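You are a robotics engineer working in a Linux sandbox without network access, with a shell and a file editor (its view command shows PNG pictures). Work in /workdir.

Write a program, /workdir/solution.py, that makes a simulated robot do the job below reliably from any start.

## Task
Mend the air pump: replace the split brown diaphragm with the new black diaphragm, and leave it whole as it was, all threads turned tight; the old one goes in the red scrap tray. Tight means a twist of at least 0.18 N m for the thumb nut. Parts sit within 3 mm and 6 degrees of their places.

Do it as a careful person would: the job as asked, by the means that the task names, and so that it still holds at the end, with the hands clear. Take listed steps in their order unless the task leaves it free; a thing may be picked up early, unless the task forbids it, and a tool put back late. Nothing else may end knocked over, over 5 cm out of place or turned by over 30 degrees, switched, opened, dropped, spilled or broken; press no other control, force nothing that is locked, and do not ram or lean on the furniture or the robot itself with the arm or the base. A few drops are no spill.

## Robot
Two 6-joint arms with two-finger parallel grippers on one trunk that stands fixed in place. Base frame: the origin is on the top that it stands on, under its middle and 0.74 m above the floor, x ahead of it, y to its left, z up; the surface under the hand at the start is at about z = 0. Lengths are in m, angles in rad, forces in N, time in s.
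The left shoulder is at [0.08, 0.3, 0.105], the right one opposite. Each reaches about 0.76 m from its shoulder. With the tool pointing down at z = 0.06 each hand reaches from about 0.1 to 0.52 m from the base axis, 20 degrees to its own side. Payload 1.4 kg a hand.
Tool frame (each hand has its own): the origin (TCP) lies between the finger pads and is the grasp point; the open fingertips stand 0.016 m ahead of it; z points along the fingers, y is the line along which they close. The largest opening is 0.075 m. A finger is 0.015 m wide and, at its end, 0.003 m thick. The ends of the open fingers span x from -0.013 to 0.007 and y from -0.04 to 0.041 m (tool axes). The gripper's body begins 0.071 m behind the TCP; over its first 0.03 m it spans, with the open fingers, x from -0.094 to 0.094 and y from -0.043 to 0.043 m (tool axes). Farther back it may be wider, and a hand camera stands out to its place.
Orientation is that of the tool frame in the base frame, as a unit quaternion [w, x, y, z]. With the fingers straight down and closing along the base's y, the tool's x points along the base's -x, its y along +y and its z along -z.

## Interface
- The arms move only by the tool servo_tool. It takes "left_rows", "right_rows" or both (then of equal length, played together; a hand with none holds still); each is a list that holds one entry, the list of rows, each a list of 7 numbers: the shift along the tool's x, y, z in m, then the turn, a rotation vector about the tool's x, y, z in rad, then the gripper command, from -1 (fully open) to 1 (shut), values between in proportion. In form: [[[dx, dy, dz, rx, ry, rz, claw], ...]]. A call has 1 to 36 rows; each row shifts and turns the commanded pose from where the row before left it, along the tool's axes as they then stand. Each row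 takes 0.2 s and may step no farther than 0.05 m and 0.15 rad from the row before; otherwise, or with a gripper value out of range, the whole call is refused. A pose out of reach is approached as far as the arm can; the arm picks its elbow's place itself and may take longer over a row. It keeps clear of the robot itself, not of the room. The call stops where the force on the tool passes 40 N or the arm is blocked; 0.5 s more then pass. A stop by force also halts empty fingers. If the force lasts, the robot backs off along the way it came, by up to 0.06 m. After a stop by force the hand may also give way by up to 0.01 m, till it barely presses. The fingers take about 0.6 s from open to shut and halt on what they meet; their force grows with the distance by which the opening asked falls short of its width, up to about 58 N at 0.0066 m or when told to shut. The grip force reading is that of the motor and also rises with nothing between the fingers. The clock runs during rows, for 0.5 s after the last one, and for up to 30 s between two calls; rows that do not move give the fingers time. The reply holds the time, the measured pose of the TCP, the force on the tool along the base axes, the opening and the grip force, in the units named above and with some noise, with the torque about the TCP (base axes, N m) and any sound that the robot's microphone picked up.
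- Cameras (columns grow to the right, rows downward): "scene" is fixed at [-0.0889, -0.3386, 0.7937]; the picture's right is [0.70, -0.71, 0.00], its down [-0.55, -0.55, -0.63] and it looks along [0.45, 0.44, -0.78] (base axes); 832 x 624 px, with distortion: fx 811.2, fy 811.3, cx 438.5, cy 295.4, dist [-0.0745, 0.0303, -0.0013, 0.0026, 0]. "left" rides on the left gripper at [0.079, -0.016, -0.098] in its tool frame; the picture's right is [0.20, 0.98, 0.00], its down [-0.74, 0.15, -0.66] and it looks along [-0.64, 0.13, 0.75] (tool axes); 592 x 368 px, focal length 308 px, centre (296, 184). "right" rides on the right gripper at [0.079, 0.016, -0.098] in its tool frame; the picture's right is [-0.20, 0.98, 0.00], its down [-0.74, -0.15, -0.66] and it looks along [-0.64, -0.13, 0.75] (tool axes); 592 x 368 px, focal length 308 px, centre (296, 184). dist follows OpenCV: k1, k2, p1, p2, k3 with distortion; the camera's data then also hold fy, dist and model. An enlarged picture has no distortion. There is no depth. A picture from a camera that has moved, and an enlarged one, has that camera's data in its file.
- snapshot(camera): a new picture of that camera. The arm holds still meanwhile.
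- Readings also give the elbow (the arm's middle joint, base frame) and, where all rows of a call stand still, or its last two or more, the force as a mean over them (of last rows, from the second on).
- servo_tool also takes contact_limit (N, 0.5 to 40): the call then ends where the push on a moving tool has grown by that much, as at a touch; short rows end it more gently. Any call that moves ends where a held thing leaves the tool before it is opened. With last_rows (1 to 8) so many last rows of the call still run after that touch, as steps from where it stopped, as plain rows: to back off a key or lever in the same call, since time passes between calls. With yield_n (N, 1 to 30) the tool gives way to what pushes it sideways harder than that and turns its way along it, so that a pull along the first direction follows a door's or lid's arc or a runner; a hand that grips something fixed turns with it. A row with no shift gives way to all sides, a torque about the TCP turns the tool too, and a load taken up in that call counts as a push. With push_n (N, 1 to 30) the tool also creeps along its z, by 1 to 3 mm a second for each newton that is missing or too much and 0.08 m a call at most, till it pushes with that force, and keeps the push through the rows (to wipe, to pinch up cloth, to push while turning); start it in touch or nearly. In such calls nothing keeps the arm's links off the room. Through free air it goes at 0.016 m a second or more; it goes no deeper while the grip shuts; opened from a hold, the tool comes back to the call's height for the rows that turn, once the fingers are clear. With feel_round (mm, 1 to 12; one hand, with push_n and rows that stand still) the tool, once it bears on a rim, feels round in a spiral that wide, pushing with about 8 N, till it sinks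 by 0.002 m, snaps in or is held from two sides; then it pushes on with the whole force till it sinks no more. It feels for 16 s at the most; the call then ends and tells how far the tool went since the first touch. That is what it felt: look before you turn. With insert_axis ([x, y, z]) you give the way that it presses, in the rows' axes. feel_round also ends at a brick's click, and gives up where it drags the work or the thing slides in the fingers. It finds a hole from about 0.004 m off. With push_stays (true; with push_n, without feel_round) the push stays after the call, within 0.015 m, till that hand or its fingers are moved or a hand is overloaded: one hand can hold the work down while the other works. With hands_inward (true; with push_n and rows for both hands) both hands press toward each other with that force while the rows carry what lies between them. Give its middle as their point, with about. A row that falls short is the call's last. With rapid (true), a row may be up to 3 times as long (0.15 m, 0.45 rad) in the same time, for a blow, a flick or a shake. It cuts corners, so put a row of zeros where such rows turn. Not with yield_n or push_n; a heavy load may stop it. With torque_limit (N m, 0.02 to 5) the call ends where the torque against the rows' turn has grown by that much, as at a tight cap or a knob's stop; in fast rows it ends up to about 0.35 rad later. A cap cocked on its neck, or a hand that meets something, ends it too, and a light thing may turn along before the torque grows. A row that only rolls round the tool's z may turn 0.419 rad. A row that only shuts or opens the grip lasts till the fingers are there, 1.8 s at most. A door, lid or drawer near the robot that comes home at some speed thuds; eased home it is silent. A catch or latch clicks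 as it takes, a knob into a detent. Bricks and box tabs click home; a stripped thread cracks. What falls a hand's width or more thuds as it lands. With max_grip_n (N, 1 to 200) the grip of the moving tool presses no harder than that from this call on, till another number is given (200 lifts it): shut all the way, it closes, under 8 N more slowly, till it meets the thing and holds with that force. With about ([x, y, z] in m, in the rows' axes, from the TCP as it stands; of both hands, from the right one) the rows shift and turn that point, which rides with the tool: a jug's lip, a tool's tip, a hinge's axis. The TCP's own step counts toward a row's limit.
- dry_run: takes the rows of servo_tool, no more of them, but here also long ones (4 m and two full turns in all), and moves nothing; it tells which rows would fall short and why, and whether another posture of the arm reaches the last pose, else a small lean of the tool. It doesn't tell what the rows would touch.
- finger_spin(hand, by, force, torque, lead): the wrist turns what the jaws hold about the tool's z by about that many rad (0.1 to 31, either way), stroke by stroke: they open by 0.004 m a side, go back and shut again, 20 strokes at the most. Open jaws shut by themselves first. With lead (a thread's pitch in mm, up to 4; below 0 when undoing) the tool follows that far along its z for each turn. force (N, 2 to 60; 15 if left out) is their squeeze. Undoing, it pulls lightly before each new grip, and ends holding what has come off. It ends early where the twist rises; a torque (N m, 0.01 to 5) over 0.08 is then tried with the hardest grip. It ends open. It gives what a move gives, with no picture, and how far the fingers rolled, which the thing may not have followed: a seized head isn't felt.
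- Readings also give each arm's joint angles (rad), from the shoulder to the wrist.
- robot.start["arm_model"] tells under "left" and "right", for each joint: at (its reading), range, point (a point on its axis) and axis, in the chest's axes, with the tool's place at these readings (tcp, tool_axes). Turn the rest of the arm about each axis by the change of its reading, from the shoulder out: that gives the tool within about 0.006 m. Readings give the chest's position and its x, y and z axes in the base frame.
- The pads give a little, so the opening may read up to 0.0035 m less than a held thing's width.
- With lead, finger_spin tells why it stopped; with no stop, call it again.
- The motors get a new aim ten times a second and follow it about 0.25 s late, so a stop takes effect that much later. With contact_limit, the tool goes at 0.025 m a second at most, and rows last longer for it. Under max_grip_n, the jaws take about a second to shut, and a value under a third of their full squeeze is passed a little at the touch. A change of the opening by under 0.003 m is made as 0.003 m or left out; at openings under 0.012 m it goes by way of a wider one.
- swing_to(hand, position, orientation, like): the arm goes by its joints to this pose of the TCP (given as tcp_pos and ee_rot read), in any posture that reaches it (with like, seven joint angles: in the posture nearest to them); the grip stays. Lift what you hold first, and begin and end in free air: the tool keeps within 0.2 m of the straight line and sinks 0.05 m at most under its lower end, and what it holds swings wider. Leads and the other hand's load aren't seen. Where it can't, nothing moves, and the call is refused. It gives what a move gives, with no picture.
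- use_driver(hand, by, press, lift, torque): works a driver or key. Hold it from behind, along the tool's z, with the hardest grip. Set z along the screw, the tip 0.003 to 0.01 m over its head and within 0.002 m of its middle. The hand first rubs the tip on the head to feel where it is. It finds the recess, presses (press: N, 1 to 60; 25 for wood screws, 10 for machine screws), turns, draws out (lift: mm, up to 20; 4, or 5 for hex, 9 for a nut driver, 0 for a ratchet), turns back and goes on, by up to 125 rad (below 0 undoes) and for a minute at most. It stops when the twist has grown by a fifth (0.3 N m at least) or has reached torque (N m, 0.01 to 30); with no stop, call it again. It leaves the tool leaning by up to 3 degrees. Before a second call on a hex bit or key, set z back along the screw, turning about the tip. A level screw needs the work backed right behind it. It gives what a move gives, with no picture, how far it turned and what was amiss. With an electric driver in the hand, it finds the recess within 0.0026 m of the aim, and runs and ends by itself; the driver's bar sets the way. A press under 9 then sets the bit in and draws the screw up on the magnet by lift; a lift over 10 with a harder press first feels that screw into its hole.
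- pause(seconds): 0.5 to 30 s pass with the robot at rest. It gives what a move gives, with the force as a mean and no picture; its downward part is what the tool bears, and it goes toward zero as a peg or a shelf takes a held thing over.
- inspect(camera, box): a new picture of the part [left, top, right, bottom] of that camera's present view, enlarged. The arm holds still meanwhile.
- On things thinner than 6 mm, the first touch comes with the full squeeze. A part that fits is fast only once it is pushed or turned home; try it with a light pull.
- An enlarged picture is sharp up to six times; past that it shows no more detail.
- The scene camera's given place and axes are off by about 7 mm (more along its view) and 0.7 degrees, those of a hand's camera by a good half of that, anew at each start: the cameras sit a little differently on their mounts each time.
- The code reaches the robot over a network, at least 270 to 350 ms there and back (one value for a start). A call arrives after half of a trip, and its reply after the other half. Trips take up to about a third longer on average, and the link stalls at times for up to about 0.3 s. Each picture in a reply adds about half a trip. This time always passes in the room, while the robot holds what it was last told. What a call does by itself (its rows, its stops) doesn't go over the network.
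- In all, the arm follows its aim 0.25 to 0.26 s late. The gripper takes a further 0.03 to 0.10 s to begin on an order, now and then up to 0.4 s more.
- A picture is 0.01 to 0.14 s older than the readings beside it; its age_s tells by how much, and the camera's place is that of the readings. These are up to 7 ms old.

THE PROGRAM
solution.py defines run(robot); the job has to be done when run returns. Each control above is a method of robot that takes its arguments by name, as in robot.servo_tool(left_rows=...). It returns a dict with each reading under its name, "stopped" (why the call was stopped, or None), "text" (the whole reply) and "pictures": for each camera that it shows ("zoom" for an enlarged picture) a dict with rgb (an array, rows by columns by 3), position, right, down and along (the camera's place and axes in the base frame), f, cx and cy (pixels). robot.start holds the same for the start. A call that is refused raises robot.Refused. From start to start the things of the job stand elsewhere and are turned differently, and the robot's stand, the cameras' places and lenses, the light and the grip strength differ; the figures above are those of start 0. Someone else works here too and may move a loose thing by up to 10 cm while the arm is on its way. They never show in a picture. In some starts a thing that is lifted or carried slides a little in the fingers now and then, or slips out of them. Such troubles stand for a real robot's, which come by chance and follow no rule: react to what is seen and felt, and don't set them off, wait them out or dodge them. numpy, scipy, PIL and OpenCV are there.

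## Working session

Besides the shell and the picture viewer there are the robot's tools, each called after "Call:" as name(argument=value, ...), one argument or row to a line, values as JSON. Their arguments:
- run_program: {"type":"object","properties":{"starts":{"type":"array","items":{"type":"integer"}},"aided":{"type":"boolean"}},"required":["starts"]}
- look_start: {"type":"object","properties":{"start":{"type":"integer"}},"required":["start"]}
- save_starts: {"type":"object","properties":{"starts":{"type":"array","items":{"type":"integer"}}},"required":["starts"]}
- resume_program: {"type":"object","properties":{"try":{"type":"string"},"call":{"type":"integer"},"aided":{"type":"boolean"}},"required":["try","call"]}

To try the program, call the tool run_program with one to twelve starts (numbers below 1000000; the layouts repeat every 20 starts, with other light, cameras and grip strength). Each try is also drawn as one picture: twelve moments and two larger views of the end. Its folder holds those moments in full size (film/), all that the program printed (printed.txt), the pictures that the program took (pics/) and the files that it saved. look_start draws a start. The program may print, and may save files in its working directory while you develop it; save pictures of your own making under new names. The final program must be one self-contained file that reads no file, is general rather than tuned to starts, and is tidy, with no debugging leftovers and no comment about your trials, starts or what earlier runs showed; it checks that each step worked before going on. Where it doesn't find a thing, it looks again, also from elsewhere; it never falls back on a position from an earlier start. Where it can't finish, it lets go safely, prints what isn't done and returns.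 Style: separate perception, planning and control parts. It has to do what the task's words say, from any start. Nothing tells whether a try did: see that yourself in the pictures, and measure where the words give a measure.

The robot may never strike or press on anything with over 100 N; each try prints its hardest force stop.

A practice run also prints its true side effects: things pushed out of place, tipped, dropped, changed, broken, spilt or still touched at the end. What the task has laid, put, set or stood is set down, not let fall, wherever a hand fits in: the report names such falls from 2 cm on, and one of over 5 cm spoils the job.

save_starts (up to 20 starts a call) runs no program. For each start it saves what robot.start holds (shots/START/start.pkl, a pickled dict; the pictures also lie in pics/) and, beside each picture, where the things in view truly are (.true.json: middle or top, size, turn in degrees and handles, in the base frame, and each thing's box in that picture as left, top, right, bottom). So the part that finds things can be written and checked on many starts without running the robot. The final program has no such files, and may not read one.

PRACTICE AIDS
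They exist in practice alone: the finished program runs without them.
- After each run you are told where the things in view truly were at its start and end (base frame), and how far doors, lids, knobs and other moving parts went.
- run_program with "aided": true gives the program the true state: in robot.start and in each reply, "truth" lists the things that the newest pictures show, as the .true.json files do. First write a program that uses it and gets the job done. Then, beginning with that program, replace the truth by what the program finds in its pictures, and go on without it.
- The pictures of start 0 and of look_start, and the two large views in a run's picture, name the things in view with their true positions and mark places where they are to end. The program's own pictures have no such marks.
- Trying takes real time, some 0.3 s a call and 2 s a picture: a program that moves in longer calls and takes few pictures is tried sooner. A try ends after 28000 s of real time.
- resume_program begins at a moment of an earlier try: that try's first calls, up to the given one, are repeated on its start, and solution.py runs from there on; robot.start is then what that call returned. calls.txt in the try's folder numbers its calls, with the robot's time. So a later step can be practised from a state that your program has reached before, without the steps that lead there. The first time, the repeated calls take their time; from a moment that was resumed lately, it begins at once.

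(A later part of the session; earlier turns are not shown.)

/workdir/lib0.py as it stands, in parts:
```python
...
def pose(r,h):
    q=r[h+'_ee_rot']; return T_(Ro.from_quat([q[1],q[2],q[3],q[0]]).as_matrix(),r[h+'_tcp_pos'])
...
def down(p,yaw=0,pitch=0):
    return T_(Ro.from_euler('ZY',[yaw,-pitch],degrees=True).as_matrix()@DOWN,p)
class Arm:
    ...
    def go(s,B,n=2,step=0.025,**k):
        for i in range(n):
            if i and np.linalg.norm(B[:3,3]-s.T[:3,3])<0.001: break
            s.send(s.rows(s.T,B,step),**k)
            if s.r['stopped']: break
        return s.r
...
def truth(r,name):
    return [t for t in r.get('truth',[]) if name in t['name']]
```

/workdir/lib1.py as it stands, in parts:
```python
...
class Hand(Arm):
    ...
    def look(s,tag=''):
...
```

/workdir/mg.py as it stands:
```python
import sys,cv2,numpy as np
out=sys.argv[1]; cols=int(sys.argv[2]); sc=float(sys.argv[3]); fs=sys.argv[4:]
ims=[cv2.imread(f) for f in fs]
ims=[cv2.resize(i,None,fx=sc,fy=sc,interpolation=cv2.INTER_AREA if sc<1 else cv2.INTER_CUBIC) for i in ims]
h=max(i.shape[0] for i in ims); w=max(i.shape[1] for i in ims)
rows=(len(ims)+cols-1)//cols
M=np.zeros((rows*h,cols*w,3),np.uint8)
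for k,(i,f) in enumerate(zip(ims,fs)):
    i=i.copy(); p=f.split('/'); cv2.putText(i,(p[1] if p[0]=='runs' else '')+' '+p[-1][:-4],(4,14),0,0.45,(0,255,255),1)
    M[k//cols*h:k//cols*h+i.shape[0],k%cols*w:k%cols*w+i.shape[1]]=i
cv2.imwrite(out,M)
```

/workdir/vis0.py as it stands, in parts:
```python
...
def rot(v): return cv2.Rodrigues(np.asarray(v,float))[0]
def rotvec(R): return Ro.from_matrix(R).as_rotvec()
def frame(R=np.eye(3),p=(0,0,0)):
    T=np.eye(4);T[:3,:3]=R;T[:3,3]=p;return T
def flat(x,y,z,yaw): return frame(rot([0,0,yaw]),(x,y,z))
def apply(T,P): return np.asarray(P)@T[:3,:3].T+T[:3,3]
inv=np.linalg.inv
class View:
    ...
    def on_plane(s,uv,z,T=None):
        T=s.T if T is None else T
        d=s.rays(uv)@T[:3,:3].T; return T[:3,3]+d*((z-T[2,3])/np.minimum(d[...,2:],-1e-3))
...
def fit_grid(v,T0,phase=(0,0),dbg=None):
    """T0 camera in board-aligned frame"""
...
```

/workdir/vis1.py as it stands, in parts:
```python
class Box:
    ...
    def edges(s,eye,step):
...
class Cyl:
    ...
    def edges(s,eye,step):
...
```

```bash
cd /workdir; d=$(ls -d runs/* | tail -1); cat $d/printed.txt; python3 mg.py v/a.png 3 1 $(ls $d/pics/*left.png | tail -6)
```

```text
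  look  left true [294.   90.4 122. ] d [-5.1 -5.  -0.6] C [-1.8 -1.5 -0. ] [959, 1070]
  look  left true [298.   96.8 106.1] d [-4.5 -4.8 -1. ] C [-1.9 -1.6  0. ] [1012, 1131]
  look  left true [299.5  96.3  86.4] d [-3.2 -3.9 -1.7] C [-1.9 -1.9  0. ] [961, 1111]
 15.2 [0.3007, 0.1004, 0.0879] [-45.    2.9   0.3] F [-1.9, 2.5, -0.3] M [-0.02, -0.02, -0.06] gap 0.045 0.0 None []
{'by': -6.28, 'force': 15, 'lead': -1.0} 78.2 [0.3008, 0.102, 0.0824] [85.4 -1.8  2.8] F [-0.1, -0.6, 0.3] M [-0.01, -0.02, 0.02] gap 0.075 0.0 None ['fingers rolled: -1.292', 'strokes: 3']
  look  left true [297.3  95.9  85.1] d [-3.5 -6.1  2.7] C [-1.8 -1.6  0. ] [947, 941]
     air pump chassis [0.281, 0.032, 0.043] -105.0 0 [0.156, 0.056, 0.067] {}
     air pump cover [0.281, 0.032, 0.049] -105.0 0 [0.156, 0.056, 0.036] {}
     new black diaphragm [0.191, 0.235, 0.022] -74.0 0 [0.028, 0.028, 0.026] {}
     thumb nut [0.298, 0.096, 0.075] -51.0 0 [0.026, 0.026, 0.016] {}
     thumb nut [0.264, -0.032, 0.075] -105.0 0 [0.026, 0.026, 0.016] {}
{'by': -6.28, 'force': 15, 'lead': -1.0} 145.9 [0.2991, 0.1066, 0.0772] [86.1 -1.4  3.4] F [-0.5, 0.5, 0.0] M [-0.03, 0.0, -0.03] gap 0.0747 0.1 None ['fingers rolled: -0.052', 'strokes: 3']
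  look  left true [296.  101.   79.7] d [-3.1 -5.6  2.5] C [-1.8 -1.6  0. ] [1039, 934]
     air pump chassis [0.28, 0.032, 0.043] -105.0 0 [0.156, 0.056, 0.067] {}
     air pump cover [0.28, 0.032, 0.049] -105.0 0 [0.156, 0.056, 0.036] {}
     new black diaphragm [0.191, 0.235, 0.022] -74.0 0 [0.028, 0.028, 0.026] {}
     thumb nut [0.297, 0.096, 0.075] -50.0 0 [0.026, 0.026, 0.016] {}
     thumb nut [0.264, -0.032, 0.075] -105.0 0 [0.026, 0.026, 0.016] {}
{'by': -6.28, 'force': 15, 'lead': -1.0} 205.0 [0.3005, 0.1101, 0.0717] [87.  -1.2  3.6] F [2.4, -1.5, 1.5] M [-0.02, -0.16, -0.03] gap 0.0573 11.8 the arm has no room for the strokes ['fingers rolled: -0.052', 'strokes: 3', 'stopped: the arm has no room for the strokes']
  look  left true [297.2 104.1  74.5] d [-3.3 -6.   2.8] C [-1.7 -1.6  0.2] [1037, 919]
     air pump chassis [0.28, 0.032, 0.043] -104.0 0 [0.156, 0.056, 0.067] {}
     air pump cover [0.28, 0.032, 0.049] -104.0 0 [0.156, 0.056, 0.036] {}
     new black diaphragm [0.191, 0.235, 0.022] -74.0 0 [0.028, 0.028, 0.026] {}
     thumb nut [0.296, 0.096, 0.075] -50.0 0 [0.026, 0.026, 0.016] {}
     thumb nut [0.264, -0.032, 0.075] -104.0 0 [0.026, 0.026, 0.016] {}
```

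View /workdir/v/a.png

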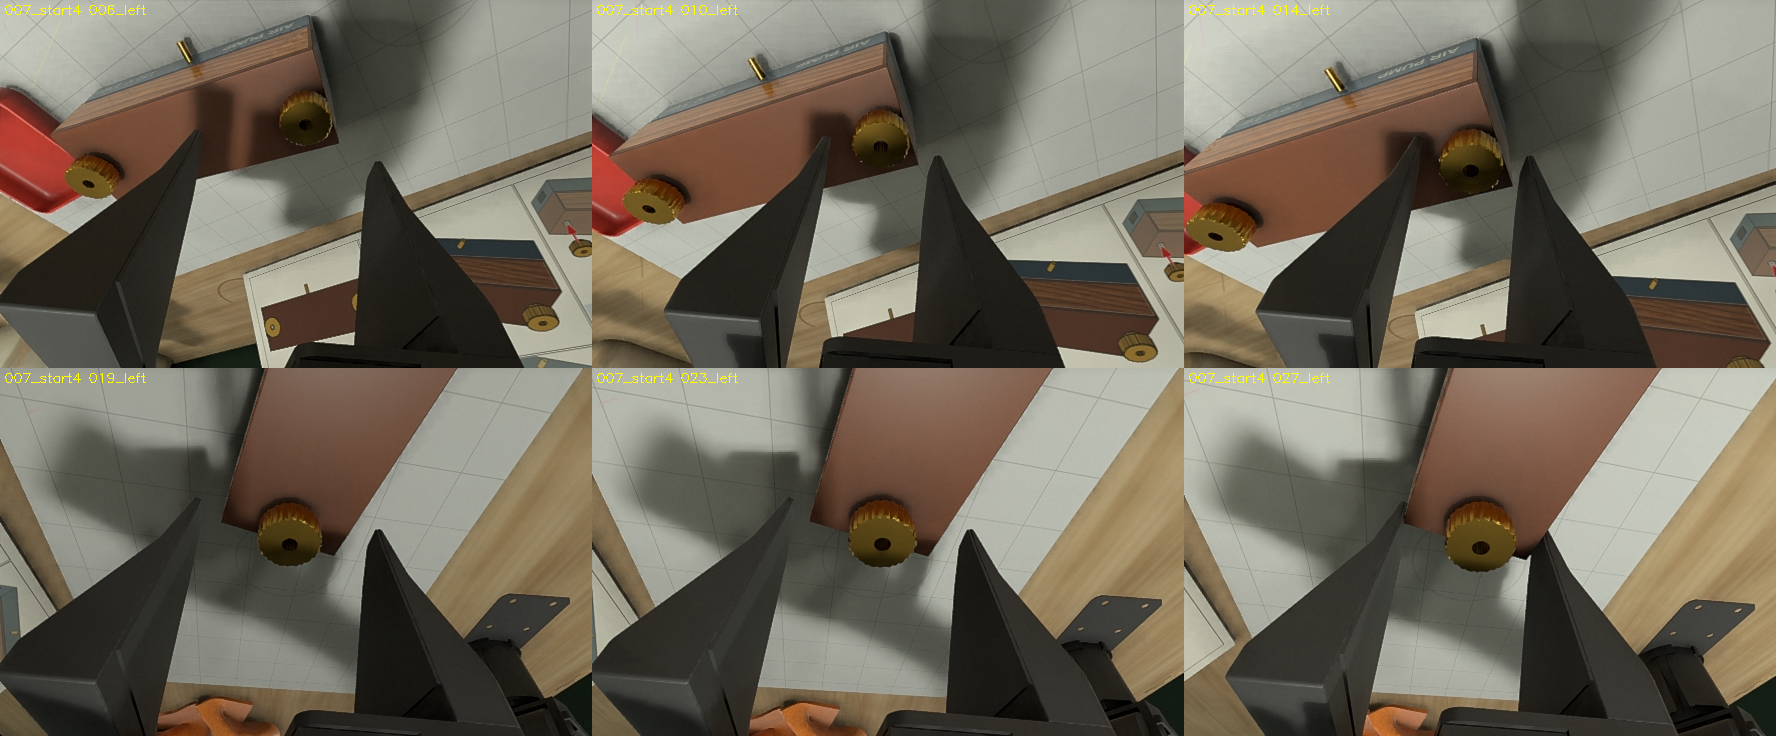

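```bash
cd /workdir
cat > exp.py <<'E'
def run(robot):
    b=truth(robot.start,'board')[0]; B=flat(*b['centre'][:2],0,np.radians(b['yaw']))
    L=Hand(robot,'left',B); rng=np.random.default_rng(1)
    L.go(down([0.36,0.28,0.135]))
    for i in range(8):
        az=np.radians(rng.uniform(-55,-20)); r=rng.uniform(.24,.36); 
        for yw in (-90,-30,30,90)[::1 if i%2 else -1]:
            p=np.array([.06+r*np.cos(az),.3+r*np.sin(az),rng.uniform(.115,.135)])
            T=down(p,yw+np.degrees(az)); T[:3,:3]=rot(np.radians(rng.uniform(2,14))*np.array([np.sin(az),-np.cos(az),0])+np.radians(rng.uniform(-5,5))*np.array([np.cos(az),np.sin(az),0]))@T[:3,:3]
            L.go(T,n=1,step=.04); L.look()
    print('.'+' '*1500+'.')
E
cat lib0.py vis0.py vis1.py lib1.py exp.py > solution.py
```

```text
(no output)
```

Call:
run_program(
  starts=[3,14,15],
  aided=true,
)

```text
start 3: the program ran to its end; ended at 100 s after 66 calls; force stops 0; side effects: none; picture: runs/008_start3/film.png
truly, at the start (base frame, m): air pump chassis middle [0.277, 0.054, 0.043], turned -70.0 degrees; air pump cover middle [0.277, 0.054, 0.049], turned -70.0 degrees; new black diaphragm middle [0.218, 0.329, 0.022], turned 43.0 degrees; thumb nut middle [0.255, 0.116, 0.075], turned -70.0 degrees; thumb nut middle [0.299, -0.008, 0.075], turned -70.0 degrees; scrap top [0.26, -0.115, 0.013], turned -90.0 degrees; grey project board middle [0.32, 0.1, 0.005], turned -90.0 degrees; red scrap tray middle [0.26, -0.115, 0.02], turned -90.0 degrees; air pump leaflet middle [0.585, 0.1, 0.133], turned -90.0 degrees; orange towel middle [0.389, 0.569, 0.022], its own corners [[0.479, 0.58, 0.003], [0.396, 0.669, 0.003], [0.305, 0.68, 0.022], [0.308, 0.441, 0.005]], 30% lying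 open; cream laundry basket middle [0.54, -0.635, 0.045], turned 90.0 degrees; teal t-shirt middle [0.544, -0.658, 0.046], its own corners (two of the hem, then the upper outer ends) [[0.662, -0.655, 0.007], [0.533, -0.676, 0.005], [0.63, -0.528, 0.006], [0.622, -0.722, 0.005]], the middle of its top edge [0.428, -0.627, 0.007], 13% lying open
truly, at the end (base frame, m): air pump chassis middle [0.277, 0.054, 0.043], turned -70.0 degrees; air pump cover middle [0.277, 0.054, 0.049], turned -70.0 degrees; new black diaphragm middle [0.218, 0.329, 0.022], turned 43.0 degrees; thumb nut middle [0.255, 0.116, 0.075], turned -70.0 degrees; thumb nut middle [0.299, -0.008, 0.075], turned -70.0 degrees; scrap top [0.26, -0.115, 0.013], turned -90.0 degrees; grey project board middle [0.32, 0.1, 0.005], turned -90.0 degrees; red scrap tray middle [0.26, -0.115, 0.02], turned -90.0 degrees; air pump leaflet middle [0.585, 0.1, 0.133], turned -90.0 degrees; cream laundry basket middle [0.54, -0.635, 0.045], turned 90.0 degrees; teal t-shirt middle [0.544, -0.658, 0.046], its own corners (two of the hem, then the upper outer ends) [[0.662, -0.655, 0.007], [0.533, -0.676, 0.005], [0.63, -0.528, 0.006], [0.622, -0.722, 0.005]], the middle of its top edge [0.428, -0.627, 0.007], 13% lying open
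d [ 2.4 12.   2.7] C [ 2.1  1.8 -0.1] [672, 590]
  look  left true [248.3  84.8 119.5] d [-1.3 10.5  3.8] C [ 2.   2.1 -0.3] [630, 522]
  look  left true [251.1  79.4 134.3] d [-3.6  6.7  3.7] C [ 1.3  1.8 -0.6] [725, 606]
  look  left true [249.8  78.  124.7] d [-0.5  5.3  4.7] C [ 0.7  1.7 -0.3] [883, 655]
  look  left true [282.  190.2 137.9] d [-1.2 -0.8  6.8] C [-0.5  1.4 -0.2] [943, 939]
  look  left true [279.7 195.4 128.7] d [-4.2  1.9  5.9] C [-0.1  1.8 -0.2] [1131, 987]
  look  left true [278.8 197.1 129.1] d [-2.7  4.9  7. ] C [0.4 2.1 0.2] [1071, 1049]
  look  left true [281.9 198.2 128.4] d [-1.2  7.   5.3] C [1.3 2.2 0.2] [884, 923]
  look  left true [312.2  95.3 130.5] d [ 8.5 11.3  1.4] C [ 0.8  5.2 -1.1] [450, 349]
  look  left true [301.   91.4 130.4] d [-2.   9.4  3.9] C [ 1.4  2.4 -0.6] [644, 638]
  look  left true [300.8  85.8 132.2] d [-3.2  4.3  5.3] C [ 0.8  1.9 -0.4] [904, 926]
  look  left true [304.9  86.9 124.2] d [0.4 4.5 6.3] C [0.1 2.  0. ] [796, 865]
.                                                                                                                                                                                                                                                                                                                                                                                                                                                                                                                                                                                                                                                                                                                                                                                                                                                                                                                                                                                                                                                                                                                                                                                                                                                                                                                                                                                                                                                          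                                                                                                  .

start 14: the program ran to its end; ended at 98 s after 66 calls; force stops 0; side effects: none; picture: runs/008_start14/film.png
truly, at the start (base frame, m): air pump chassis middle [0.281, 0.095, 0.043], turned -94.0 degrees; air pump cover middle [0.281, 0.095, 0.049], turned -94.0 degrees; new black diaphragm middle [0.197, 0.262, 0.022], turned 57.0 degrees; thumb nut middle [0.286, 0.161, 0.075], turned -94.0 degrees; thumb nut middle [0.277, 0.03, 0.075], turned -94.0 degrees; scrap top [0.25, -0.115, 0.013], turned -89.0 degrees; air pump leaflet middle [0.582, 0.153, 0.133], turned -87.0 degrees; grey project board middle [0.308, 0.1, 0.005], turned -89.0 degrees; red scrap tray middle [0.25, -0.115, 0.02], turned -89.0 degrees; orange towel middle [0.389, 0.569, 0.022], its own corners [[0.479, 0.58, 0.003], [0.396, 0.669, 0.003], [0.305, 0.68, 0.022], [0.308, 0.441, 0.005]], 30% lying open; cream laundry basket middle [0.54, -0.635, 0.045], turned 90.0 degrees; teal t-shirt middle [0.544, -0.658, 0.046], its own corners (two of the hem, then the upper outer ends) [[0.662, -0.655, 0.007], [0.533, -0.676, 0.005], [0.63, -0.528, 0.006], [0.622, -0.722, 0.005]], the middle of its top edge [0.428, -0.627, 0.007], 13% lying open
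truly, at the end (base frame, m): air pump chassis middle [0.281, 0.095, 0.043], turned -94.0 degrees; air pump cover middle [0.281, 0.095, 0.049], turned -94.0 degrees; new black diaphragm middle [0.197, 0.262, 0.022], turned 57.0 degrees; thumb nut middle [0.286, 0.161, 0.075], turned -94.0 degrees; thumb nut middle [0.277, 0.03, 0.075], turned -94.0 degrees; scrap top [0.25, -0.115, 0.013], turned -89.0 degrees; grey project board middle [0.308, 0.1, 0.005], turned -89.0 degrees; red scrap tray middle [0.25, -0.115, 0.02], turned -89.0 degrees; air pump leaflet middle [0.582, 0.153, 0.133], turned -87.0 degrees; cream laundry basket middle [0.54, -0.635, 0.045], turned 90.0 degrees; teal t-shirt middle [0.544, -0.658, 0.046], its own corners (two of the hem, then the upper outer ends) [[0.662, -0.655, 0.007], [0.533, -0.676, 0.005], [0.63, -0.528, 0.006], [0.622, -0.722, 0.005]], the middle of its top edge [0.428, -0.627, 0.007], 13% lying open
] C [ 2.8 -1.5 -1.1] [973, 938]
  look  left true [264.9  77.6 128.3] d [14.1  4.7 11.9] C [ 5.4 -3.8 -0.3] [383, 350]
  look  left true [247.5  71.3 135.3] d [-6.3 -0.4  4.2] C [ 2.8 -0.8 -1.2] [671, 629]
  look  left true [252.6  70.  124.3] d [ 0.3 -3.   4.2] C [ 2.3 -0.5 -1.3] [966, 1045]
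  look  left true [284.  185.  136.3] d [ 1.4 -5.5  6.2] C [ 1.9  0.2 -1.4] [958, 981]
  look  left true [276.7 190.7 128.8] d [-5.7 -3.3  6.3] C [ 2.4  0.4 -0.9] [1006, 1006]
  look  left true [275.7 195.2 130.8] d [-7.2  3.2  7.9] C [ 2.6 -0.1 -1.6] [1279, 1211]
  look  left true [281.1 200.2 132. ] d [-2.3  8.   8.9] C [ 3.1 -0.4 -1.2] [962, 876]
  look  left true [303.5  94.2 134.8] d [ 1.2 10.2  7.9] C [ 2.9 -1.  -0.9] [849, 844]
  look  left true [297.1  87.5 133.6] d [-6.4  6.7  5.9] C [ 3.  -0.6 -1.1] [826, 735]
  look  left true [298.3  77.6 133.1] d [-5.8 -3.   5.7] C [ 2.5 -0.2 -1.4] [1022, 987]
  look  left true [306.1  79.2 123.7] d [ 0.7 -4.3  5.1] C [ 2.1 -0.4 -1.4] [1108, 1037]
.                                                                                                                                                                                                                                                                                                                                                                                                                                                                                                                                                                                                                                                                                                                                                                                                                                                                                                                                                                                                                                                                                                                                                                                                                                                                                                                                                                                                                                                                                                                                                            .

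start 15: the program ran to its end; ended at 96 s after 66 calls; force stops 0; side effects: none; picture: runs/008_start15/film.png
truly, at the start (base frame, m): air pump chassis middle [0.284, 0.029, 0.043], turned -108.0 degrees; air pump cover middle [0.284, 0.029, 0.049], turned -108.0 degrees; new black diaphragm middle [0.274, 0.278, 0.022], turned -151.0 degrees; thumb nut middle [0.305, 0.091, 0.075], turned -108.0 degrees; thumb nut middle [0.263, -0.034, 0.075], turned -108.0 degrees; scrap top [0.26, -0.115, 0.013], turned -90.0 degrees; grey project board middle [0.32, 0.1, 0.005], turned -90.0 degrees; red scrap tray middle [0.26, -0.115, 0.02], turned -90.0 degrees; orange towel middle [0.389, 0.569, 0.022], its own corners [[0.479, 0.58, 0.003], [0.396, 0.669, 0.003], [0.305, 0.68, 0.022], [0.308, 0.441, 0.005]], 30% lying open; air pump leaflet middle [0.577, 0.027, 0.133], turned -90.0 degrees; cream laundry basket middle [0.54, -0.635, 0.045], turned 90.0 degrees; teal t-shirt middle [0.544, -0.658, 0.046], its own corners (two of the hem, then the upper outer ends) [[0.662, -0.655, 0.007], [0.533, -0.676, 0.005], [0.63, -0.528, 0.006], [0.622, -0.722, 0.005]], the middle of its top edge [0.428, -0.627, 0.007], 13% lying open
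truly, at the end (base frame, m): air pump chassis middle [0.284, 0.029, 0.043], turned -108.0 degrees; air pump cover middle [0.284, 0.029, 0.049], turned -108.0 degrees; new black diaphragm middle [0.274, 0.278, 0.022], turned -151.0 degrees; thumb nut middle [0.305, 0.091, 0.075], turned -108.0 degrees; thumb nut middle [0.263, -0.034, 0.075], turned -108.0 degrees; scrap top [0.26, -0.115, 0.013], turned -90.0 degrees; grey project board middle [0.32, 0.1, 0.005], turned -90.0 degrees; red scrap tray middle [0.26, -0.115, 0.02], turned -90.0 degrees; air pump leaflet middle [0.577, 0.027, 0.133], turned -90.0 degrees; cream laundry basket middle [0.54, -0.635, 0.045], turned 90.0 degrees; teal t-shirt middle [0.544, -0.658, 0.046], its own corners (two of the hem, then the upper outer ends) [[0.662, -0.655, 0.007], [0.533, -0.676, 0.005], [0.63, -0.528, 0.006], [0.622, -0.722, 0.005]], the middle of its top edge [0.428, -0.627, 0.007], 13% lying open
[251.6  94.7 138. ] d [-1.5 22.6  2.3] C [2.2 2.1 0.6] [828, 752]
  look  left true [242.3  87.1 118.4] d [-8.6 13.8  4.4] C [2.3 2.1 0.2] [708, 740]
  look  left true [246.8  75.7 135.1] d [-7.   3.4  4.6] C [2.1 2.  0.2] [809, 844]
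  look  left true [254.  74. 127.] d [3.2 1.8 6.2] C [1.8 2.4 0.4] [998, 950]
  look  left true [286.1 189.3 136.6] d [ 5.7 -4.   8.6] C [0.1 2.7 0.6] [1058, 1235]
  look  left true [279.1 189.4 131.8] d [-5.1 -3.7  8.1] C [0.4 2.2 0.8] [1138, 1102]
  look  left true [273.2 195.8 131.2] d [-9.8  4.4  8.4] C [0.5 2.2 0.9] [1214, 1061]
  look  left true [275.9 204.7 130.4] d [-7.3 14.3  6.2] C [1.1 2.7 0.8] [1022, 1211]
  look  left true [300.8 104.6 130.4] d [-2.7 20.6  3.9] C [1.6 2.7 0.6] [911, 1124]
  look  left true [295.4  93.9 134.4] d [-8.8 11.7  4.5] C [ 1.5  2.6 -0. ] [722, 894]
  look  left true [297.1  81.8 132.2] d [-5.8  0.   6.6] C [1.5 1.9 0.6] [1009, 1029]
  look  left true [309.2  83.3 126.6] d [5.1 0.7 7.6] C [1.3 2.4 0.6] [1033, 1256]
.                                                                                                                                                                                                                                                                                                                                                                                                                                                                                                                                                                                                                                                                                                                                                                                                                                                                                                                                                                                                                                                                                                                                                                                                                                                                                                                                                                                                                                                                                                                                                            .
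```

```bash
cd /workdir; ls runs; for d in $(ls -d runs/* | tail -3); do head -12 $d/printed.txt; done
```

```text
002_start4
003_start4
004_start4
005_start4
006_start4
007_start4
008_start14
008_start15
008_start3
  look  left true [341.8  83.5 123.7] d [ 0.1 -3.   5.3] C [ 2.3 -0.5 -1. ] [762, 830]
  look  left true [336.4  86.1 129.1] d [-6.1 -0.7  5. ] C [ 2.5 -0.2 -0.9] [1019, 1027]
  look  left true [337.4  91.5 133.2] d [-4.8  4.5  7.6] C [ 2.7 -0.2 -1.2] [737, 808]
  look  left true [342.9  97.1 132.7] d [-0.4 10.8  8.2] C [ 3.  -0.9 -1.1] [693, 741]
  look  left true [271.6 107.  123.5] d [ 1.5 12.2  6.1] C [ 2.9 -1.4 -0.9] [1005, 983]
  look  left true [263.4 100.3 127.1] d [-5.8  6.9  5.9] C [ 3.  -0.7 -1.3] [706, 656]
  look  left true [264.7  90.8 128.8] d [-6.7 -1.9  4.1] C [ 2.7 -0.4 -1.2] [665, 605]
  look  left true [271.5  91.2 134.2] d [ 0.  -3.5  4.5] C [ 2.4 -0.5 -1.3] [911, 973]
  look  left true [293.8  26.5 130.9] d [ 2.3 -4.   4.8] C [ 2.2 -0.6 -1.2] [1089, 1112]
  look  left true [287.8  29.9 135.1] d [-4.4 -0.1  4.8] C [ 2.7 -0.2 -1. ] [650, 457]
  look  left true [289.5  37.  121.2] d [-3.7  8.5  5.3] C [ 3.1 -0.9 -1.3] [761, 851]
  look  left true [293.1  40.8 121.7] d [ 2.3 11.5  6.5] C [ 3.1 -1.6 -0.9] [1020, 908]
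  look  left true [343.1  89.9 122.4] d [3.  0.9 6.8] C [1.1 2.9 0.5] [1154, 1484]
  look  left true [338.   86.7 132.8] d [-5.6  0.8  6.3] C [1.1 2.4 0.5] [1141, 1391]
  look  left true [334.7  93.9 133.6] d [-7.6  9.2  7. ] C [0.9 2.5 0.7] [807, 1017]
  look  left true [337.6 106.8 128.2] d [-4.6 18.1  3.9] C [1.6 2.8 0.5] [850, 1116]
  look  left true [267.8 114.8 123.2] d [-2.3 21.7  3.4] C [1.9 2.3 0.6] [893, 950]
  look  left true [259.2 106.9 124.3] d [-9.4 12.2  4.9] C [1.7 2.5 0.1] [841, 911]
  look  left true [264.2  94.1 127.6] d [-7.8  2.4  3.4] C [1.6 1.7 0.3] [811, 545]
  look  left true [273.5  94.1 136. ] d [2.8 0.1 6.6] C [1.5 2.2 0.3] [974, 1033]
  look  left true [295.9  33.  133.2] d [4.8 0.8 6.6] C [1.7 2.3 0.7] [908, 1095]
  look  left true [287.5  34.  134.6] d [-5.5  4.3  4.9] C [2.  1.9 0.6] [638, 699]
  look  left true [286.6  43.7 119.5] d [-5.9 14.9  4.8] C [2.1 2.5 0.4] [709, 790]
  look  left true [291.2  51.7 117.8] d [-0.7 22.6  1.9] C [2.3 2.3 0.5] [923, 925]
  look  left true [340.8  89.2 122.5] d [-0.8  4.6  5.2] C [ 0.3  1.6 -0.1] [828, 961]
  look  left true [338.9  93.3 129.6] d [-3.1  6.3  4.7] C [ 0.4  1.9 -0.2] [1170, 1138]
  look  left true [341.9  93.3 131.4] d [-0.7  8.   5.7] C [1.  2.5 0.1] [766, 817]
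  look  left true [342.6  96.6 127.5] d [ 0.7 10.3  3.5] C [ 1.6  2.3 -0. ] [782, 831]
  look  left true [273.1 107.1 121.2] d [ 1.4 11.7  2.9] C [ 1.8  1.9 -0. ] [803, 849]
  look  left true [266.9 103.2 124.9] d [-2.  10.   4.2] C [ 1.4  2.2 -0.3] [582, 629]
  look  left true [267.   99.8 126.3] d [-4.5  5.9  3.2] C [ 1.   2.  -0.6] [664, 650]
  look  left true [269.1  97.9 135.1] d [-1.9  4.   5.2] C [ 0.5  1.6 -0.4] [801, 878]
  look  left true [291.1  33.7 131.4] d [0.8 4.2 5.2] C [ 0.8  1.7 -0. ] [871, 818]
  look  left true [293.5  38.7 135.4] d [0.5 7.4 4.3] C [1.2 2.6 0.1] [597, 385]
  look  left true [293.2  39.4 117.8] d [ 0.3 11.3  3.5] C [ 1.8  2.2 -0.1] [702, 659]
  look  left true [296.9  42.8 119.3] d [ 4.5 13.6  3.9] C [ 1.5  2.6 -0.5] [492, 673]
```

```bash
cd /workdir
cat > t5.py <<'E'
exec(open('vis0.py').read()+open('vis1.py').read())
from lib0 import pose
import pickle,json,time
np.set_printoptions(precision=2,suppress=True,linewidth=200)
def chain(m,q):
    T=np.eye(4); ax=[];pt=[]
    for i in(0,1,3,4,5,6):
        a=np.array(m['axis'][i],float);a/=np.linalg.norm(a);p=np.array(m['point'][i])+[0,0,.105]
        ax.append(T[:3,:3]@a);pt.append(apply(T,p)); R=rot(a*(q[i]-m['at'][i])); T=T@frame(R,p-R@p)
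    return np.array(ax),np.array(pt),T@frame(np.array(m['tool_axes']).T,np.array(m['tcp'])+[0,0,.105])
if __name__=='__main__':
  for s in(3,14,15):
    log=pickle.load(open(f'runs/008_start{s}/log.pkl','rb')); m=pickle.load(open(f'shots/{s}/start.pkl','rb'))['arm_model']['left']
    A=[];b=[];Ms=[];fk=[];qp=None
    for tag,h,r,p,T in log:
        v=View(p); tool=pose(r,h); Ms.append((inv(tool)@v.given)[:3,3]); q=np.array(r['left_joint angles']); ax,pt,F=chain(m,q); fk.append(F[:3,3]-tool[:3,3])
        c=v.given[:3,3]; e=np.r_[T[:3,3]-c,rotvec(T[:3,:3]@v.given[:3,:3].T)*.15]
        J=np.r_[np.cross(ax,c-pt).T,ax.T*.15]; R=tool[:3,:3]; Z=np.zeros((3,3))
        tau=[np.cross(ax[i],tool[:3,3]-.1*R[:,2]-.044*R[:,0]-pt[i])[2] for i in range(6)]
        sg=np.sign(q-qp)[[0,1,3,4,5,6]] if qp is not None else np.zeros(6); qq=q[[0,1,3,4,5,6]]; qp=q
        base=np.r_[np.c_[np.eye(3),np.cross(np.eye(3),c-[.3,0,0]).T],np.c_[Z,np.eye(3)*.15]]
        A.append(np.c_[J,np.r_[np.c_[R,Z],np.c_[Z,R*.15]],base,J*tau*5,J*sg,J*qq]); b.append(e)
    A=np.array(A);b=np.array(b)
    print(s,'M sd',np.std(Ms,0)*1e3,'fk',np.mean(fk,0)*1e3,np.std(fk,0)*1e3)
    for name,n in(('off+mount+base',range(18)),('+grav',range(24)),('+lash',range(30)),('lash only',list(range(18))+list(range(24,30))),('+scale',range(36))):
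        n=list(n); w=np.ones(len(b)); sig=np.r_[[.02]*6,[.004]*3,[.007]*3,[.005]*3,[.003,.003,.01],[.02]*6,[.01]*6,[.01]*6][n]
        for it in range(8):
            X=(A[:,:,n]*w[:,None,None]).reshape(-1,len(n))/5e-4; y=(b*w[:,None]).ravel()/5e-4
            x=np.linalg.solve(X.T@X+np.diag(sig**-2),X.T@y); res=(b-A[:,:,n]@x)*1e3; w=1/np.sqrt(1+(np.linalg.norm(res,axis=1)/1.5)**4)
        print('  ',name,1.48*np.median(np.abs(res),0),'| x',np.round(x*1e3))
E
python3 t5.py
cat > t6.py <<'E'
exec(open('vis0.py').read()+open('vis1.py').read())
import pickle,collections
np.set_printoptions(precision=2,suppress=True,linewidth=200)
acc=collections.defaultdict(list)
for s,B in((3,flat(.32,.1,0,-np.pi/2)),(14,flat(.308,.1,0,np.radians(-89))),(15,flat(.32,.1,0,-np.pi/2))):
    for tag,h,r,p,T in pickle.load(open(f'runs/008_start{s}/log.pkl','rb')):
        v=View(p); d={}; T,n,sd,rms=fit_grid(v,inv(B)@T,phase=(0,.005),dbg=d)
        if min(n)<500: continue
        P=v.on_plane(d['uv'],BOARD_Z,T); x=P[np.arange(len(P)),d['fam']]-d['line']; ok=(np.abs(d['e'])<2)&(abs(P[:,0])<.3)&(abs(P[:,1])<.145)
        for f,l,e in zip(d['fam'][ok],d['line'][ok],x[ok]): acc[f,round(l*1e3)].append(e*1e3)
for k in sorted(acc): print(int(k[0]),k[1],len(acc[k]),'%.2f %.2f'%(np.median(acc[k]),np.std(acc[k])))
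E
python3 t6.py
```

```text
3 M sd [0.44 0.31 0.25] fk [0.03 0.04 0.01] [0.25 0.23 0.29]
   off+mount+base [0.67 0.51 0.46 0.35 0.42 0.51] | x [-16.  -2.  20.  18. -19. -13.   1.   2.  -5.   4.   1.   1.   7.  -0.   0.   7.  -6.  -4.]
   +grav [0.68 0.57 0.47 0.37 0.34 0.52] | x [-15. -12.  12.  22. -18. -12.   0.   2.  -4.   5.   0.   1.   7.  -1.   1.   6.  -6.  -4.   0.  -5.  -5. -11.  -3.  -0.]
   +lash [0.53 0.53 0.4  0.29 0.31 0.16] | x [-14. -12.   9.  25. -18. -10.   0.   2.  -5.   5.   0.   0.   7.  -0.  -1.   6.  -6.  -5.   0.  -6.  -4.  -9.   2.  -0.  -2.  -1.  -0.  -0.  -1.  -0.]
   lash only [0.52 0.41 0.49 0.3  0.41 0.15] | x [-15.  -2.  15.  23. -19. -11.   0.   2.  -5.   4.   0.   0.   7.  -0.  -1.   7.  -6.  -5.  -2.   0.   0.  -0.  -1.  -0.]
   +scale [0.53 0.53 0.39 0.29 0.32 0.17] | x [-15. -12.  10.  24. -14. -10.   0.   2.  -5.   5.   0.   0.   8.  -1.  -1.   6.  -6.  -5.   0.  -4.  -6. -10.   4.  -0.  -2.  -0.   0.  -0.  -1.  -0.   1.   3.  -1.   1.  -2.   0.]
14 M sd [0.34 0.36 0.19] fk [-0.1  -0.01 -0.1 ] [0.21 0.28 0.25]
   off+mount+base [0.6  0.63 0.36 0.44 0.28 0.46] | x [  0.  -2.  20.   3.  31. -20.   3.  -3.  -4.   5.   7.   4.   3.  -3.   3.   7.  -6.  -0.]
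   +grav [0.51 0.7  0.33 0.34 0.28 0.46] | x [  1.  -9.   9.   7.  32. -19.   3.  -3.  -2.   5.   6.   4.   3.  -4.   3.   6.  -6.  -0.   0.  -3.  -7. -11.  -4.  -0.]
   +lash [0.47 0.4  0.34 0.31 0.29 0.22] | x [  2.  -8.   6.   9.  32. -18.   3.  -3.  -3.   5.   6.   3.   3.  -3.   2.   6.  -6.  -1.   0.  -4.  -6.  -9.   2.  -0.  -2.  -1.  -0.  -0.  -1.  -0.]
   lash only [0.39 0.36 0.37 0.34 0.29 0.22] | x [  1.  -0.  14.   8.  32. -18.   3.  -3.  -4.   5.   6.   3.   3.  -3.   1.   7.  -6.  -1.  -2.  -0.  -0.  -0.  -1.  -0.]
   +scale [0.39 0.42 0.34 0.3  0.3  0.2 ] | x [  2.  -5.   9.   7.  21. -18.   3.  -3.  -3.   5.   6.   3.   3.  -4.   2.   6.  -6.  -1.   0.  -2. -10.  -9.  -2.  -0.  -2.  -1.  -0.  -0.  -1.  -0.  -0.   1.  -4.  -0.   7.   0.]
15 M sd [0.47 0.29 0.18] fk [ 0.03 -0.06  0.08] [0.21 0.26 0.22]
   off+mount+base [1.1  0.88 0.58 0.41 0.61 0.49] | x [-16.   1.  24.  27. -17.   6.   3.  -6.  -4.   1.  -5.   2.   9.   1.   4.   6.  -7.  -8.]
   +grav [1.14 0.93 0.53 0.37 0.66 0.49] | x [-15.  -5.  11.  29. -17.   7.   3.  -6.  -3.   0.  -5.   2.  10.   0.   4.   5.  -7.  -8.   0.  -3.  -9. -11.  -1.   0.]
   +lash [1.19 0.68 0.54 0.3  0.51 0.3 ] | x [-14.  -1.   6.  34. -16.   8.   3.  -6.  -4.   0.  -5.   1.   9.   1.   2.   4.  -8.  -9.   0.  -3.  -7. -10.   8.   0.  -2.  -1.  -0.  -0.  -1.  -1.]
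   lash only [1.07 0.61 0.49 0.36 0.56 0.29] | x [-14.   5.  15.  34. -16.   8.   3.  -6.  -5.   0.  -5.   1.   9.   1.   2.   4.  -8.  -9.  -2.  -0.  -0.  -0.  -1.  -1.]
   +scale [1.06 0.68 0.53 0.27 0.55 0.2 ] | x [-16.  -5.   8.  31. -18.   8.   3.  -6.  -4.   0.  -5.   1.  10.   0.   2.   4.  -8.  -9.   0.  -4. -10. -12.  10.   0.  -3.  -0.   0.  -0.  -1.  -1.   4.   1.  -1.   3.   1.   1.]
0 -280 1439 0.15 0.69
0 -240 1677 0.15 0.59
0 -200 2993 0.20 0.42
0 -160 6468 -0.10 0.31
0 -120 7137 -0.21 0.29
0 -80 10489 -0.17 0.28
0 -40 11255 0.17 0.25
0 0 9904 0.10 0.25
0 40 7918 -0.02 0.26
0 80 6967 0.08 0.27
0 120 6952 -0.11 0.28
0 160 4395 -0.05 0.38
0 200 2211 -0.02 0.58
0 240 984 -0.02 0.74
0 280 496 1.18 0.98
1 -115 11466 -0.00 0.18
1 -75 8448 0.04 0.20
1 -35 5465 0.09 0.21
1 5 7413 -0.33 0.30
1 45 14968 0.18 0.27
1 85 17535 -0.14 0.28
1 125 14990 -0.04 0.35
```

```bash
cd /workdir
mkdir -p src dev
cat > src/00_head.py <<'E'
"""Mend the air pump: swap its split diaphragm for the new one and close it up again.

The grid printed on the project board serves as a calibration plate. Every picture is registered
to it, which tells where a hand truly is, and the parts are found by fitting their edges.
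"""
import cv2
import numpy as np
from numpy.linalg import inv, norm
from scipy.spatial.transform import Rotation

MM = 0.001
DEG = np.pi / 180
UP = np.array([0.0, 0.0, 1.0])


class Trouble(Exception):
    """A step cannot be finished."""


# ======================================================================================
# Geometry: poses are 4 x 4 matrices
# ======================================================================================

def rot(vector):
    return cv2.Rodrigues(np.asarray(vector, float))[0]


def rotvec(R):
    return Rotation.from_matrix(R).as_rotvec()


def frame(R=np.eye(3), p=(0, 0, 0)):
    T = np.eye(4)
    T[:3, :3], T[:3, 3] = R, p
    return T


def flat(x=0.0, y=0.0, z=0.0, yaw=0.0):
    return frame(rot([0, 0, yaw]), (x, y, z))


def apply(T, points):
    return np.asarray(points) @ T[:3, :3].T + T[:3, 3]


def raised(T, dz):
    return flat(z=dz) @ T


def nudged(T, twist):
    """T shifted and turned about its own origin, along the axes of the frame it is given in."""
    return frame(rot(twist[3:]) @ T[:3, :3], T[:3, 3] + twist[:3])


def difference(A, B):
    """The twist that nudges A onto B."""
    return np.r_[B[:3, 3] - A[:3, 3], rotvec(B[:3, :3] @ A[:3, :3].T)]


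def about(point, turn):
    """The motion that turns by a rotation vector about a point."""
    R = rot(turn)
    return frame(R, point - R @ point)


def unit(v):
    return np.asarray(v, float) / max(norm(v), 1e-12)


def wrap(angle):
    return (angle + np.pi) % (2 * np.pi) - np.pi


def angle_about(axis, a, b):
    return np.arctan2(axis @ np.cross(a, b), a @ b - (axis @ a) * (axis @ b))


def yaw_of(T):
    return np.arctan2(T[1, 0], T[0, 0])


def tilt_of(T):
    return np.arccos(np.clip(T[2, 2], -1, 1))


def pointing_down(position, heading, lean=(0, 0, 0)):
    """A tool pose with the fingers down and the hand's camera looking along the heading."""
    return frame(rot(lean) @ rot([0, 0, heading]) @ np.diag([-1.0, 1.0, -1.0]), position)

E
cat > src/40_kin.py <<'E'

# ======================================================================================
# Planning: the arm's kinematics and how far its true pose lies from its readings
# ======================================================================================

class Kinematics:
    """A yaw joint, three parallel pitch joints, and a wrist whose last two axes meet."""
    MARGINS = np.array([0.05, 0.05, 0.10, 0.10, 0.10, 0.06])

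    def __init__(self, model, chest):
        self.used = [i for i, axis in enumerate(model["axis"]) if any(axis)]
        self.at = np.array(model["at"])[self.used]
        self.axes = np.array([unit(model["axis"][i]) for i in self.used]) @ chest[:3, :3].T
        self.points = apply(chest, np.array(model["point"])[self.used])
        self.low, self.high = np.array(model["range"])[self.used].T
        u, _, vt = np.linalg.svd(np.array(model["tool_axes"]).T)
        self.tool = chest @ frame(u @ vt, model["tcp"])
        a, p = self.axes, self.points
        self.wrist = p[5] + a[5] * ((p[4] - p[5]) @ a[5])
        self.wrist_in_tool = apply(inv(self.tool), self.wrist)
        self.base = p[0]

    def chain(self, q):
        """Joint axes, points on them and the tool's pose."""
        T, axes, points = np.eye(4), [], []
        for axis, point, angle in zip(self.axes, self.points, q - self.at):
            axes.append(T[:3, :3] @ axis)
            points.append(apply(T, point))
            T = T @ about(point, axis * angle)
        return np.array(axes), np.array(points), T @ self.tool

    def forward(self, q):
        return self.chain(q)[2]

    def inverse(self, T):
        """Joint angles with the elbow up, and the least room that a joint has left (below 0: out of reach)."""
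        a, p = self.axes, self.points
        normal, d = a[1], np.zeros(6)
        d[0] = angle_about(a[0], self.wrist - p[0], apply(T, self.wrist_in_tool) - p[0])
        T = about(p[0], -a[0] * d[0]) @ T
        turn = T[:3, :3] @ self.tool[:3, :3].T
        roll_axis = turn @ a[5]
        d[4] = ((np.arcsin(np.clip(roll_axis @ normal, -1, 1)) - np.arcsin(a[5] @ normal))
                * np.sign(np.cross(a[4], a[5]) @ normal))
        pitch = angle_about(normal, rot(a[4] * d[4]) @ a[5], roll_axis)
        d[5] = rotvec(rot(-a[4] * d[4]) @ rot(-normal * pitch) @ turn) @ a[5]
        reach = apply(T, self.wrist_in_tool) + rot(normal * pitch) @ (p[3] - self.wrist) - p[1]
        upper, fore = p[2] - p[1], p[3] - p[2]
        cosine = (reach @ reach - upper @ upper - fore @ fore) / (2 * norm(upper) * norm(fore))
        bent = angle_about(normal, upper, fore)
        d[2] = np.sign(bent) * np.arccos(np.clip(cosine, -1, 1)) - bent
        d[1] = angle_about(normal, upper + rot(normal * d[2]) @ fore, reach)
        d[3] = pitch - d[1] - d[2]
        q = self.at + d
        q[5] = wrap(q[5])
        room = (np.minimum(q - self.low, self.high - q) - self.MARGINS).min()
        return q, min(room, 3 * (0.97 - cosine))


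class PoseError:
    """Learns, from looks at the grid, the twist between the tool's read pose and its true one.

    A Kalman filter over joint offsets, joint sag and small offsets at the base and at the tool;
    what the last look leaves unexplained is applied near the pose where it was taken.
    """
    MEAN = np.r_[0, -0.007, 0.01, 0.015, 0, 0, -0.02, -0.035, -0.05, np.zeros(12)]
    SPREAD = np.r_[[0.025] * 6, [0.02] * 3, [0.007] * 2, 0.003, [0.007] * 2, 0.02, [0.001] * 3, [0.006] * 3]
    SCATTER = np.r_[[0.6 * MM] * 3, [0.003] * 3]

    def __init__(self, kinematics):
        self.kinematics = kinematics
        self.state, self.covariance = self.MEAN.copy(), np.diag(self.SPREAD ** 2)
        self.last = None

    def terms(self, read):
        axes, points, _ = self.kinematics.chain(self.kinematics.inverse(read)[0])
        tcp, R, zero = read[:3, 3], read[:3, :3], np.zeros((3, 3))
        joints = np.r_[np.cross(axes, tcp - points).T, axes.T]
        levers = np.cross(axes, apply(read, [-0.044, 0, -0.1]) - points)[:, 2]
        base = np.block([[np.eye(3), np.cross(np.eye(3), tcp - [0.3, 0, 0]).T], [zero, np.eye(3)]])
        return np.c_[joints, (joints * levers)[:, 1:4], base, np.block([[R, zero], [zero, R]])]

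    def twist(self, read):
        twist = self.terms(read) @ self.state
        if self.last is not None:
            apart = difference(self.last[0], read)
            twist += self.last[1] * np.exp(-(norm(apart[:3]) / 0.12) ** 2 - (norm(apart[3:]) / 0.9) ** 2)
        return twist

    def true(self, read):
        return nudged(read, self.twist(read))

    def read(self, true):
        read = true
        for _ in range(2):
            read = nudged(true, -self.twist(read))
        return read

    def doubt(self, read):
        A = self.terms(read)
        return A @ self.covariance @ A.T + np.diag(self.SCATTER ** 2)

    def learn(self, read, true, covariance):
        A, twist = self.terms(read), difference(read, true)
        gain = self.covariance @ A.T @ inv(self.doubt(read) + covariance)
        self.state = self.state + gain @ (twist - A @ self.state)
        self.covariance = self.covariance - gain @ A @ self.covariance
        self.last = read, twist - A @ self.state

E
cat > t7.py <<'E'
exec(open('src/00_head.py').read()+open('src/40_kin.py').read())
import pickle,time
from lib0 import pose
np.set_printoptions(precision=3,suppress=True,linewidth=200)
st=pickle.load(open('shots/3/start.pkl','rb'))
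for h in('left','right'):
    K=Kinematics(st['arm_model'][h],frame(np.array(st['chest axes']).T,st['chest position']))
    rng=np.random.default_rng(0); e=[]; t=time.time()
    for i in range(200):
        q=K.at+rng.uniform(-1,1,6)*[1,.5,.6,.6,.6,2]; T=K.forward(q); q2,room=K.inverse(T); e.append(np.r_[q2-q,difference(T,K.forward(q2))])
    print(h,np.abs(e).max(0),time.time()-t)
K=Kinematics(st['arm_model']['left'],frame(np.array(st['chest axes']).T,st['chest position']))
for tag,h,r,p,T in pickle.load(open('runs/008_start3/log.pkl','rb'))[:6]:
    print(K.inverse(pose(r,h)),r['left_joint angles'])
E
python3 t7.py
```

```text
left [0. 0. 0. 0. 0. 0. 0. 0. 0. 0. 0. 0.] 0.08897924423217773
right [0. 0. 0. 0. 0. 0. 0. 0. 0. 0. 0. 0.] 0.08756446838378906
(array([0.499, 0.122, 1.758, 1.037, 1.504, 1.425]), np.float64(0.39872637292357227)) [0.499, 0.122, 0.0, 1.758, 1.037, 1.504, 1.424]
(array([0.579, 0.266, 1.514, 1.153, 1.545, 0.463]), np.float64(0.2827773634460259)) [0.579, 0.264, 0.0, 1.517, 1.152, 1.546, 0.464]
(array([ 0.724,  0.433,  1.291,  1.37 ,  1.614, -0.448]), np.float64(0.0663845949551228)) [0.724, 0.433, 0.0, 1.29, 1.372, 1.614, -0.449]
(array([ 0.806,  0.247,  1.567,  1.245,  1.643, -1.412]), np.float64(0.1908205922556044)) [0.806, 0.244, 0.0, 1.569, 1.244, 1.642, -1.412]
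(array([ 0.898, -0.011,  1.862,  1.173,  1.538, -1.447]), np.float64(0.26255468581305974)) [0.899, -0.012, 0.0, 1.862, 1.173, 1.538, -1.447]
(array([ 0.83 ,  0.046,  1.782,  1.115,  1.537, -0.476]), np.float64(0.3209832612996547)) [0.829, 0.045, 0.0, 1.784, 1.114, 1.538, -0.476]
```

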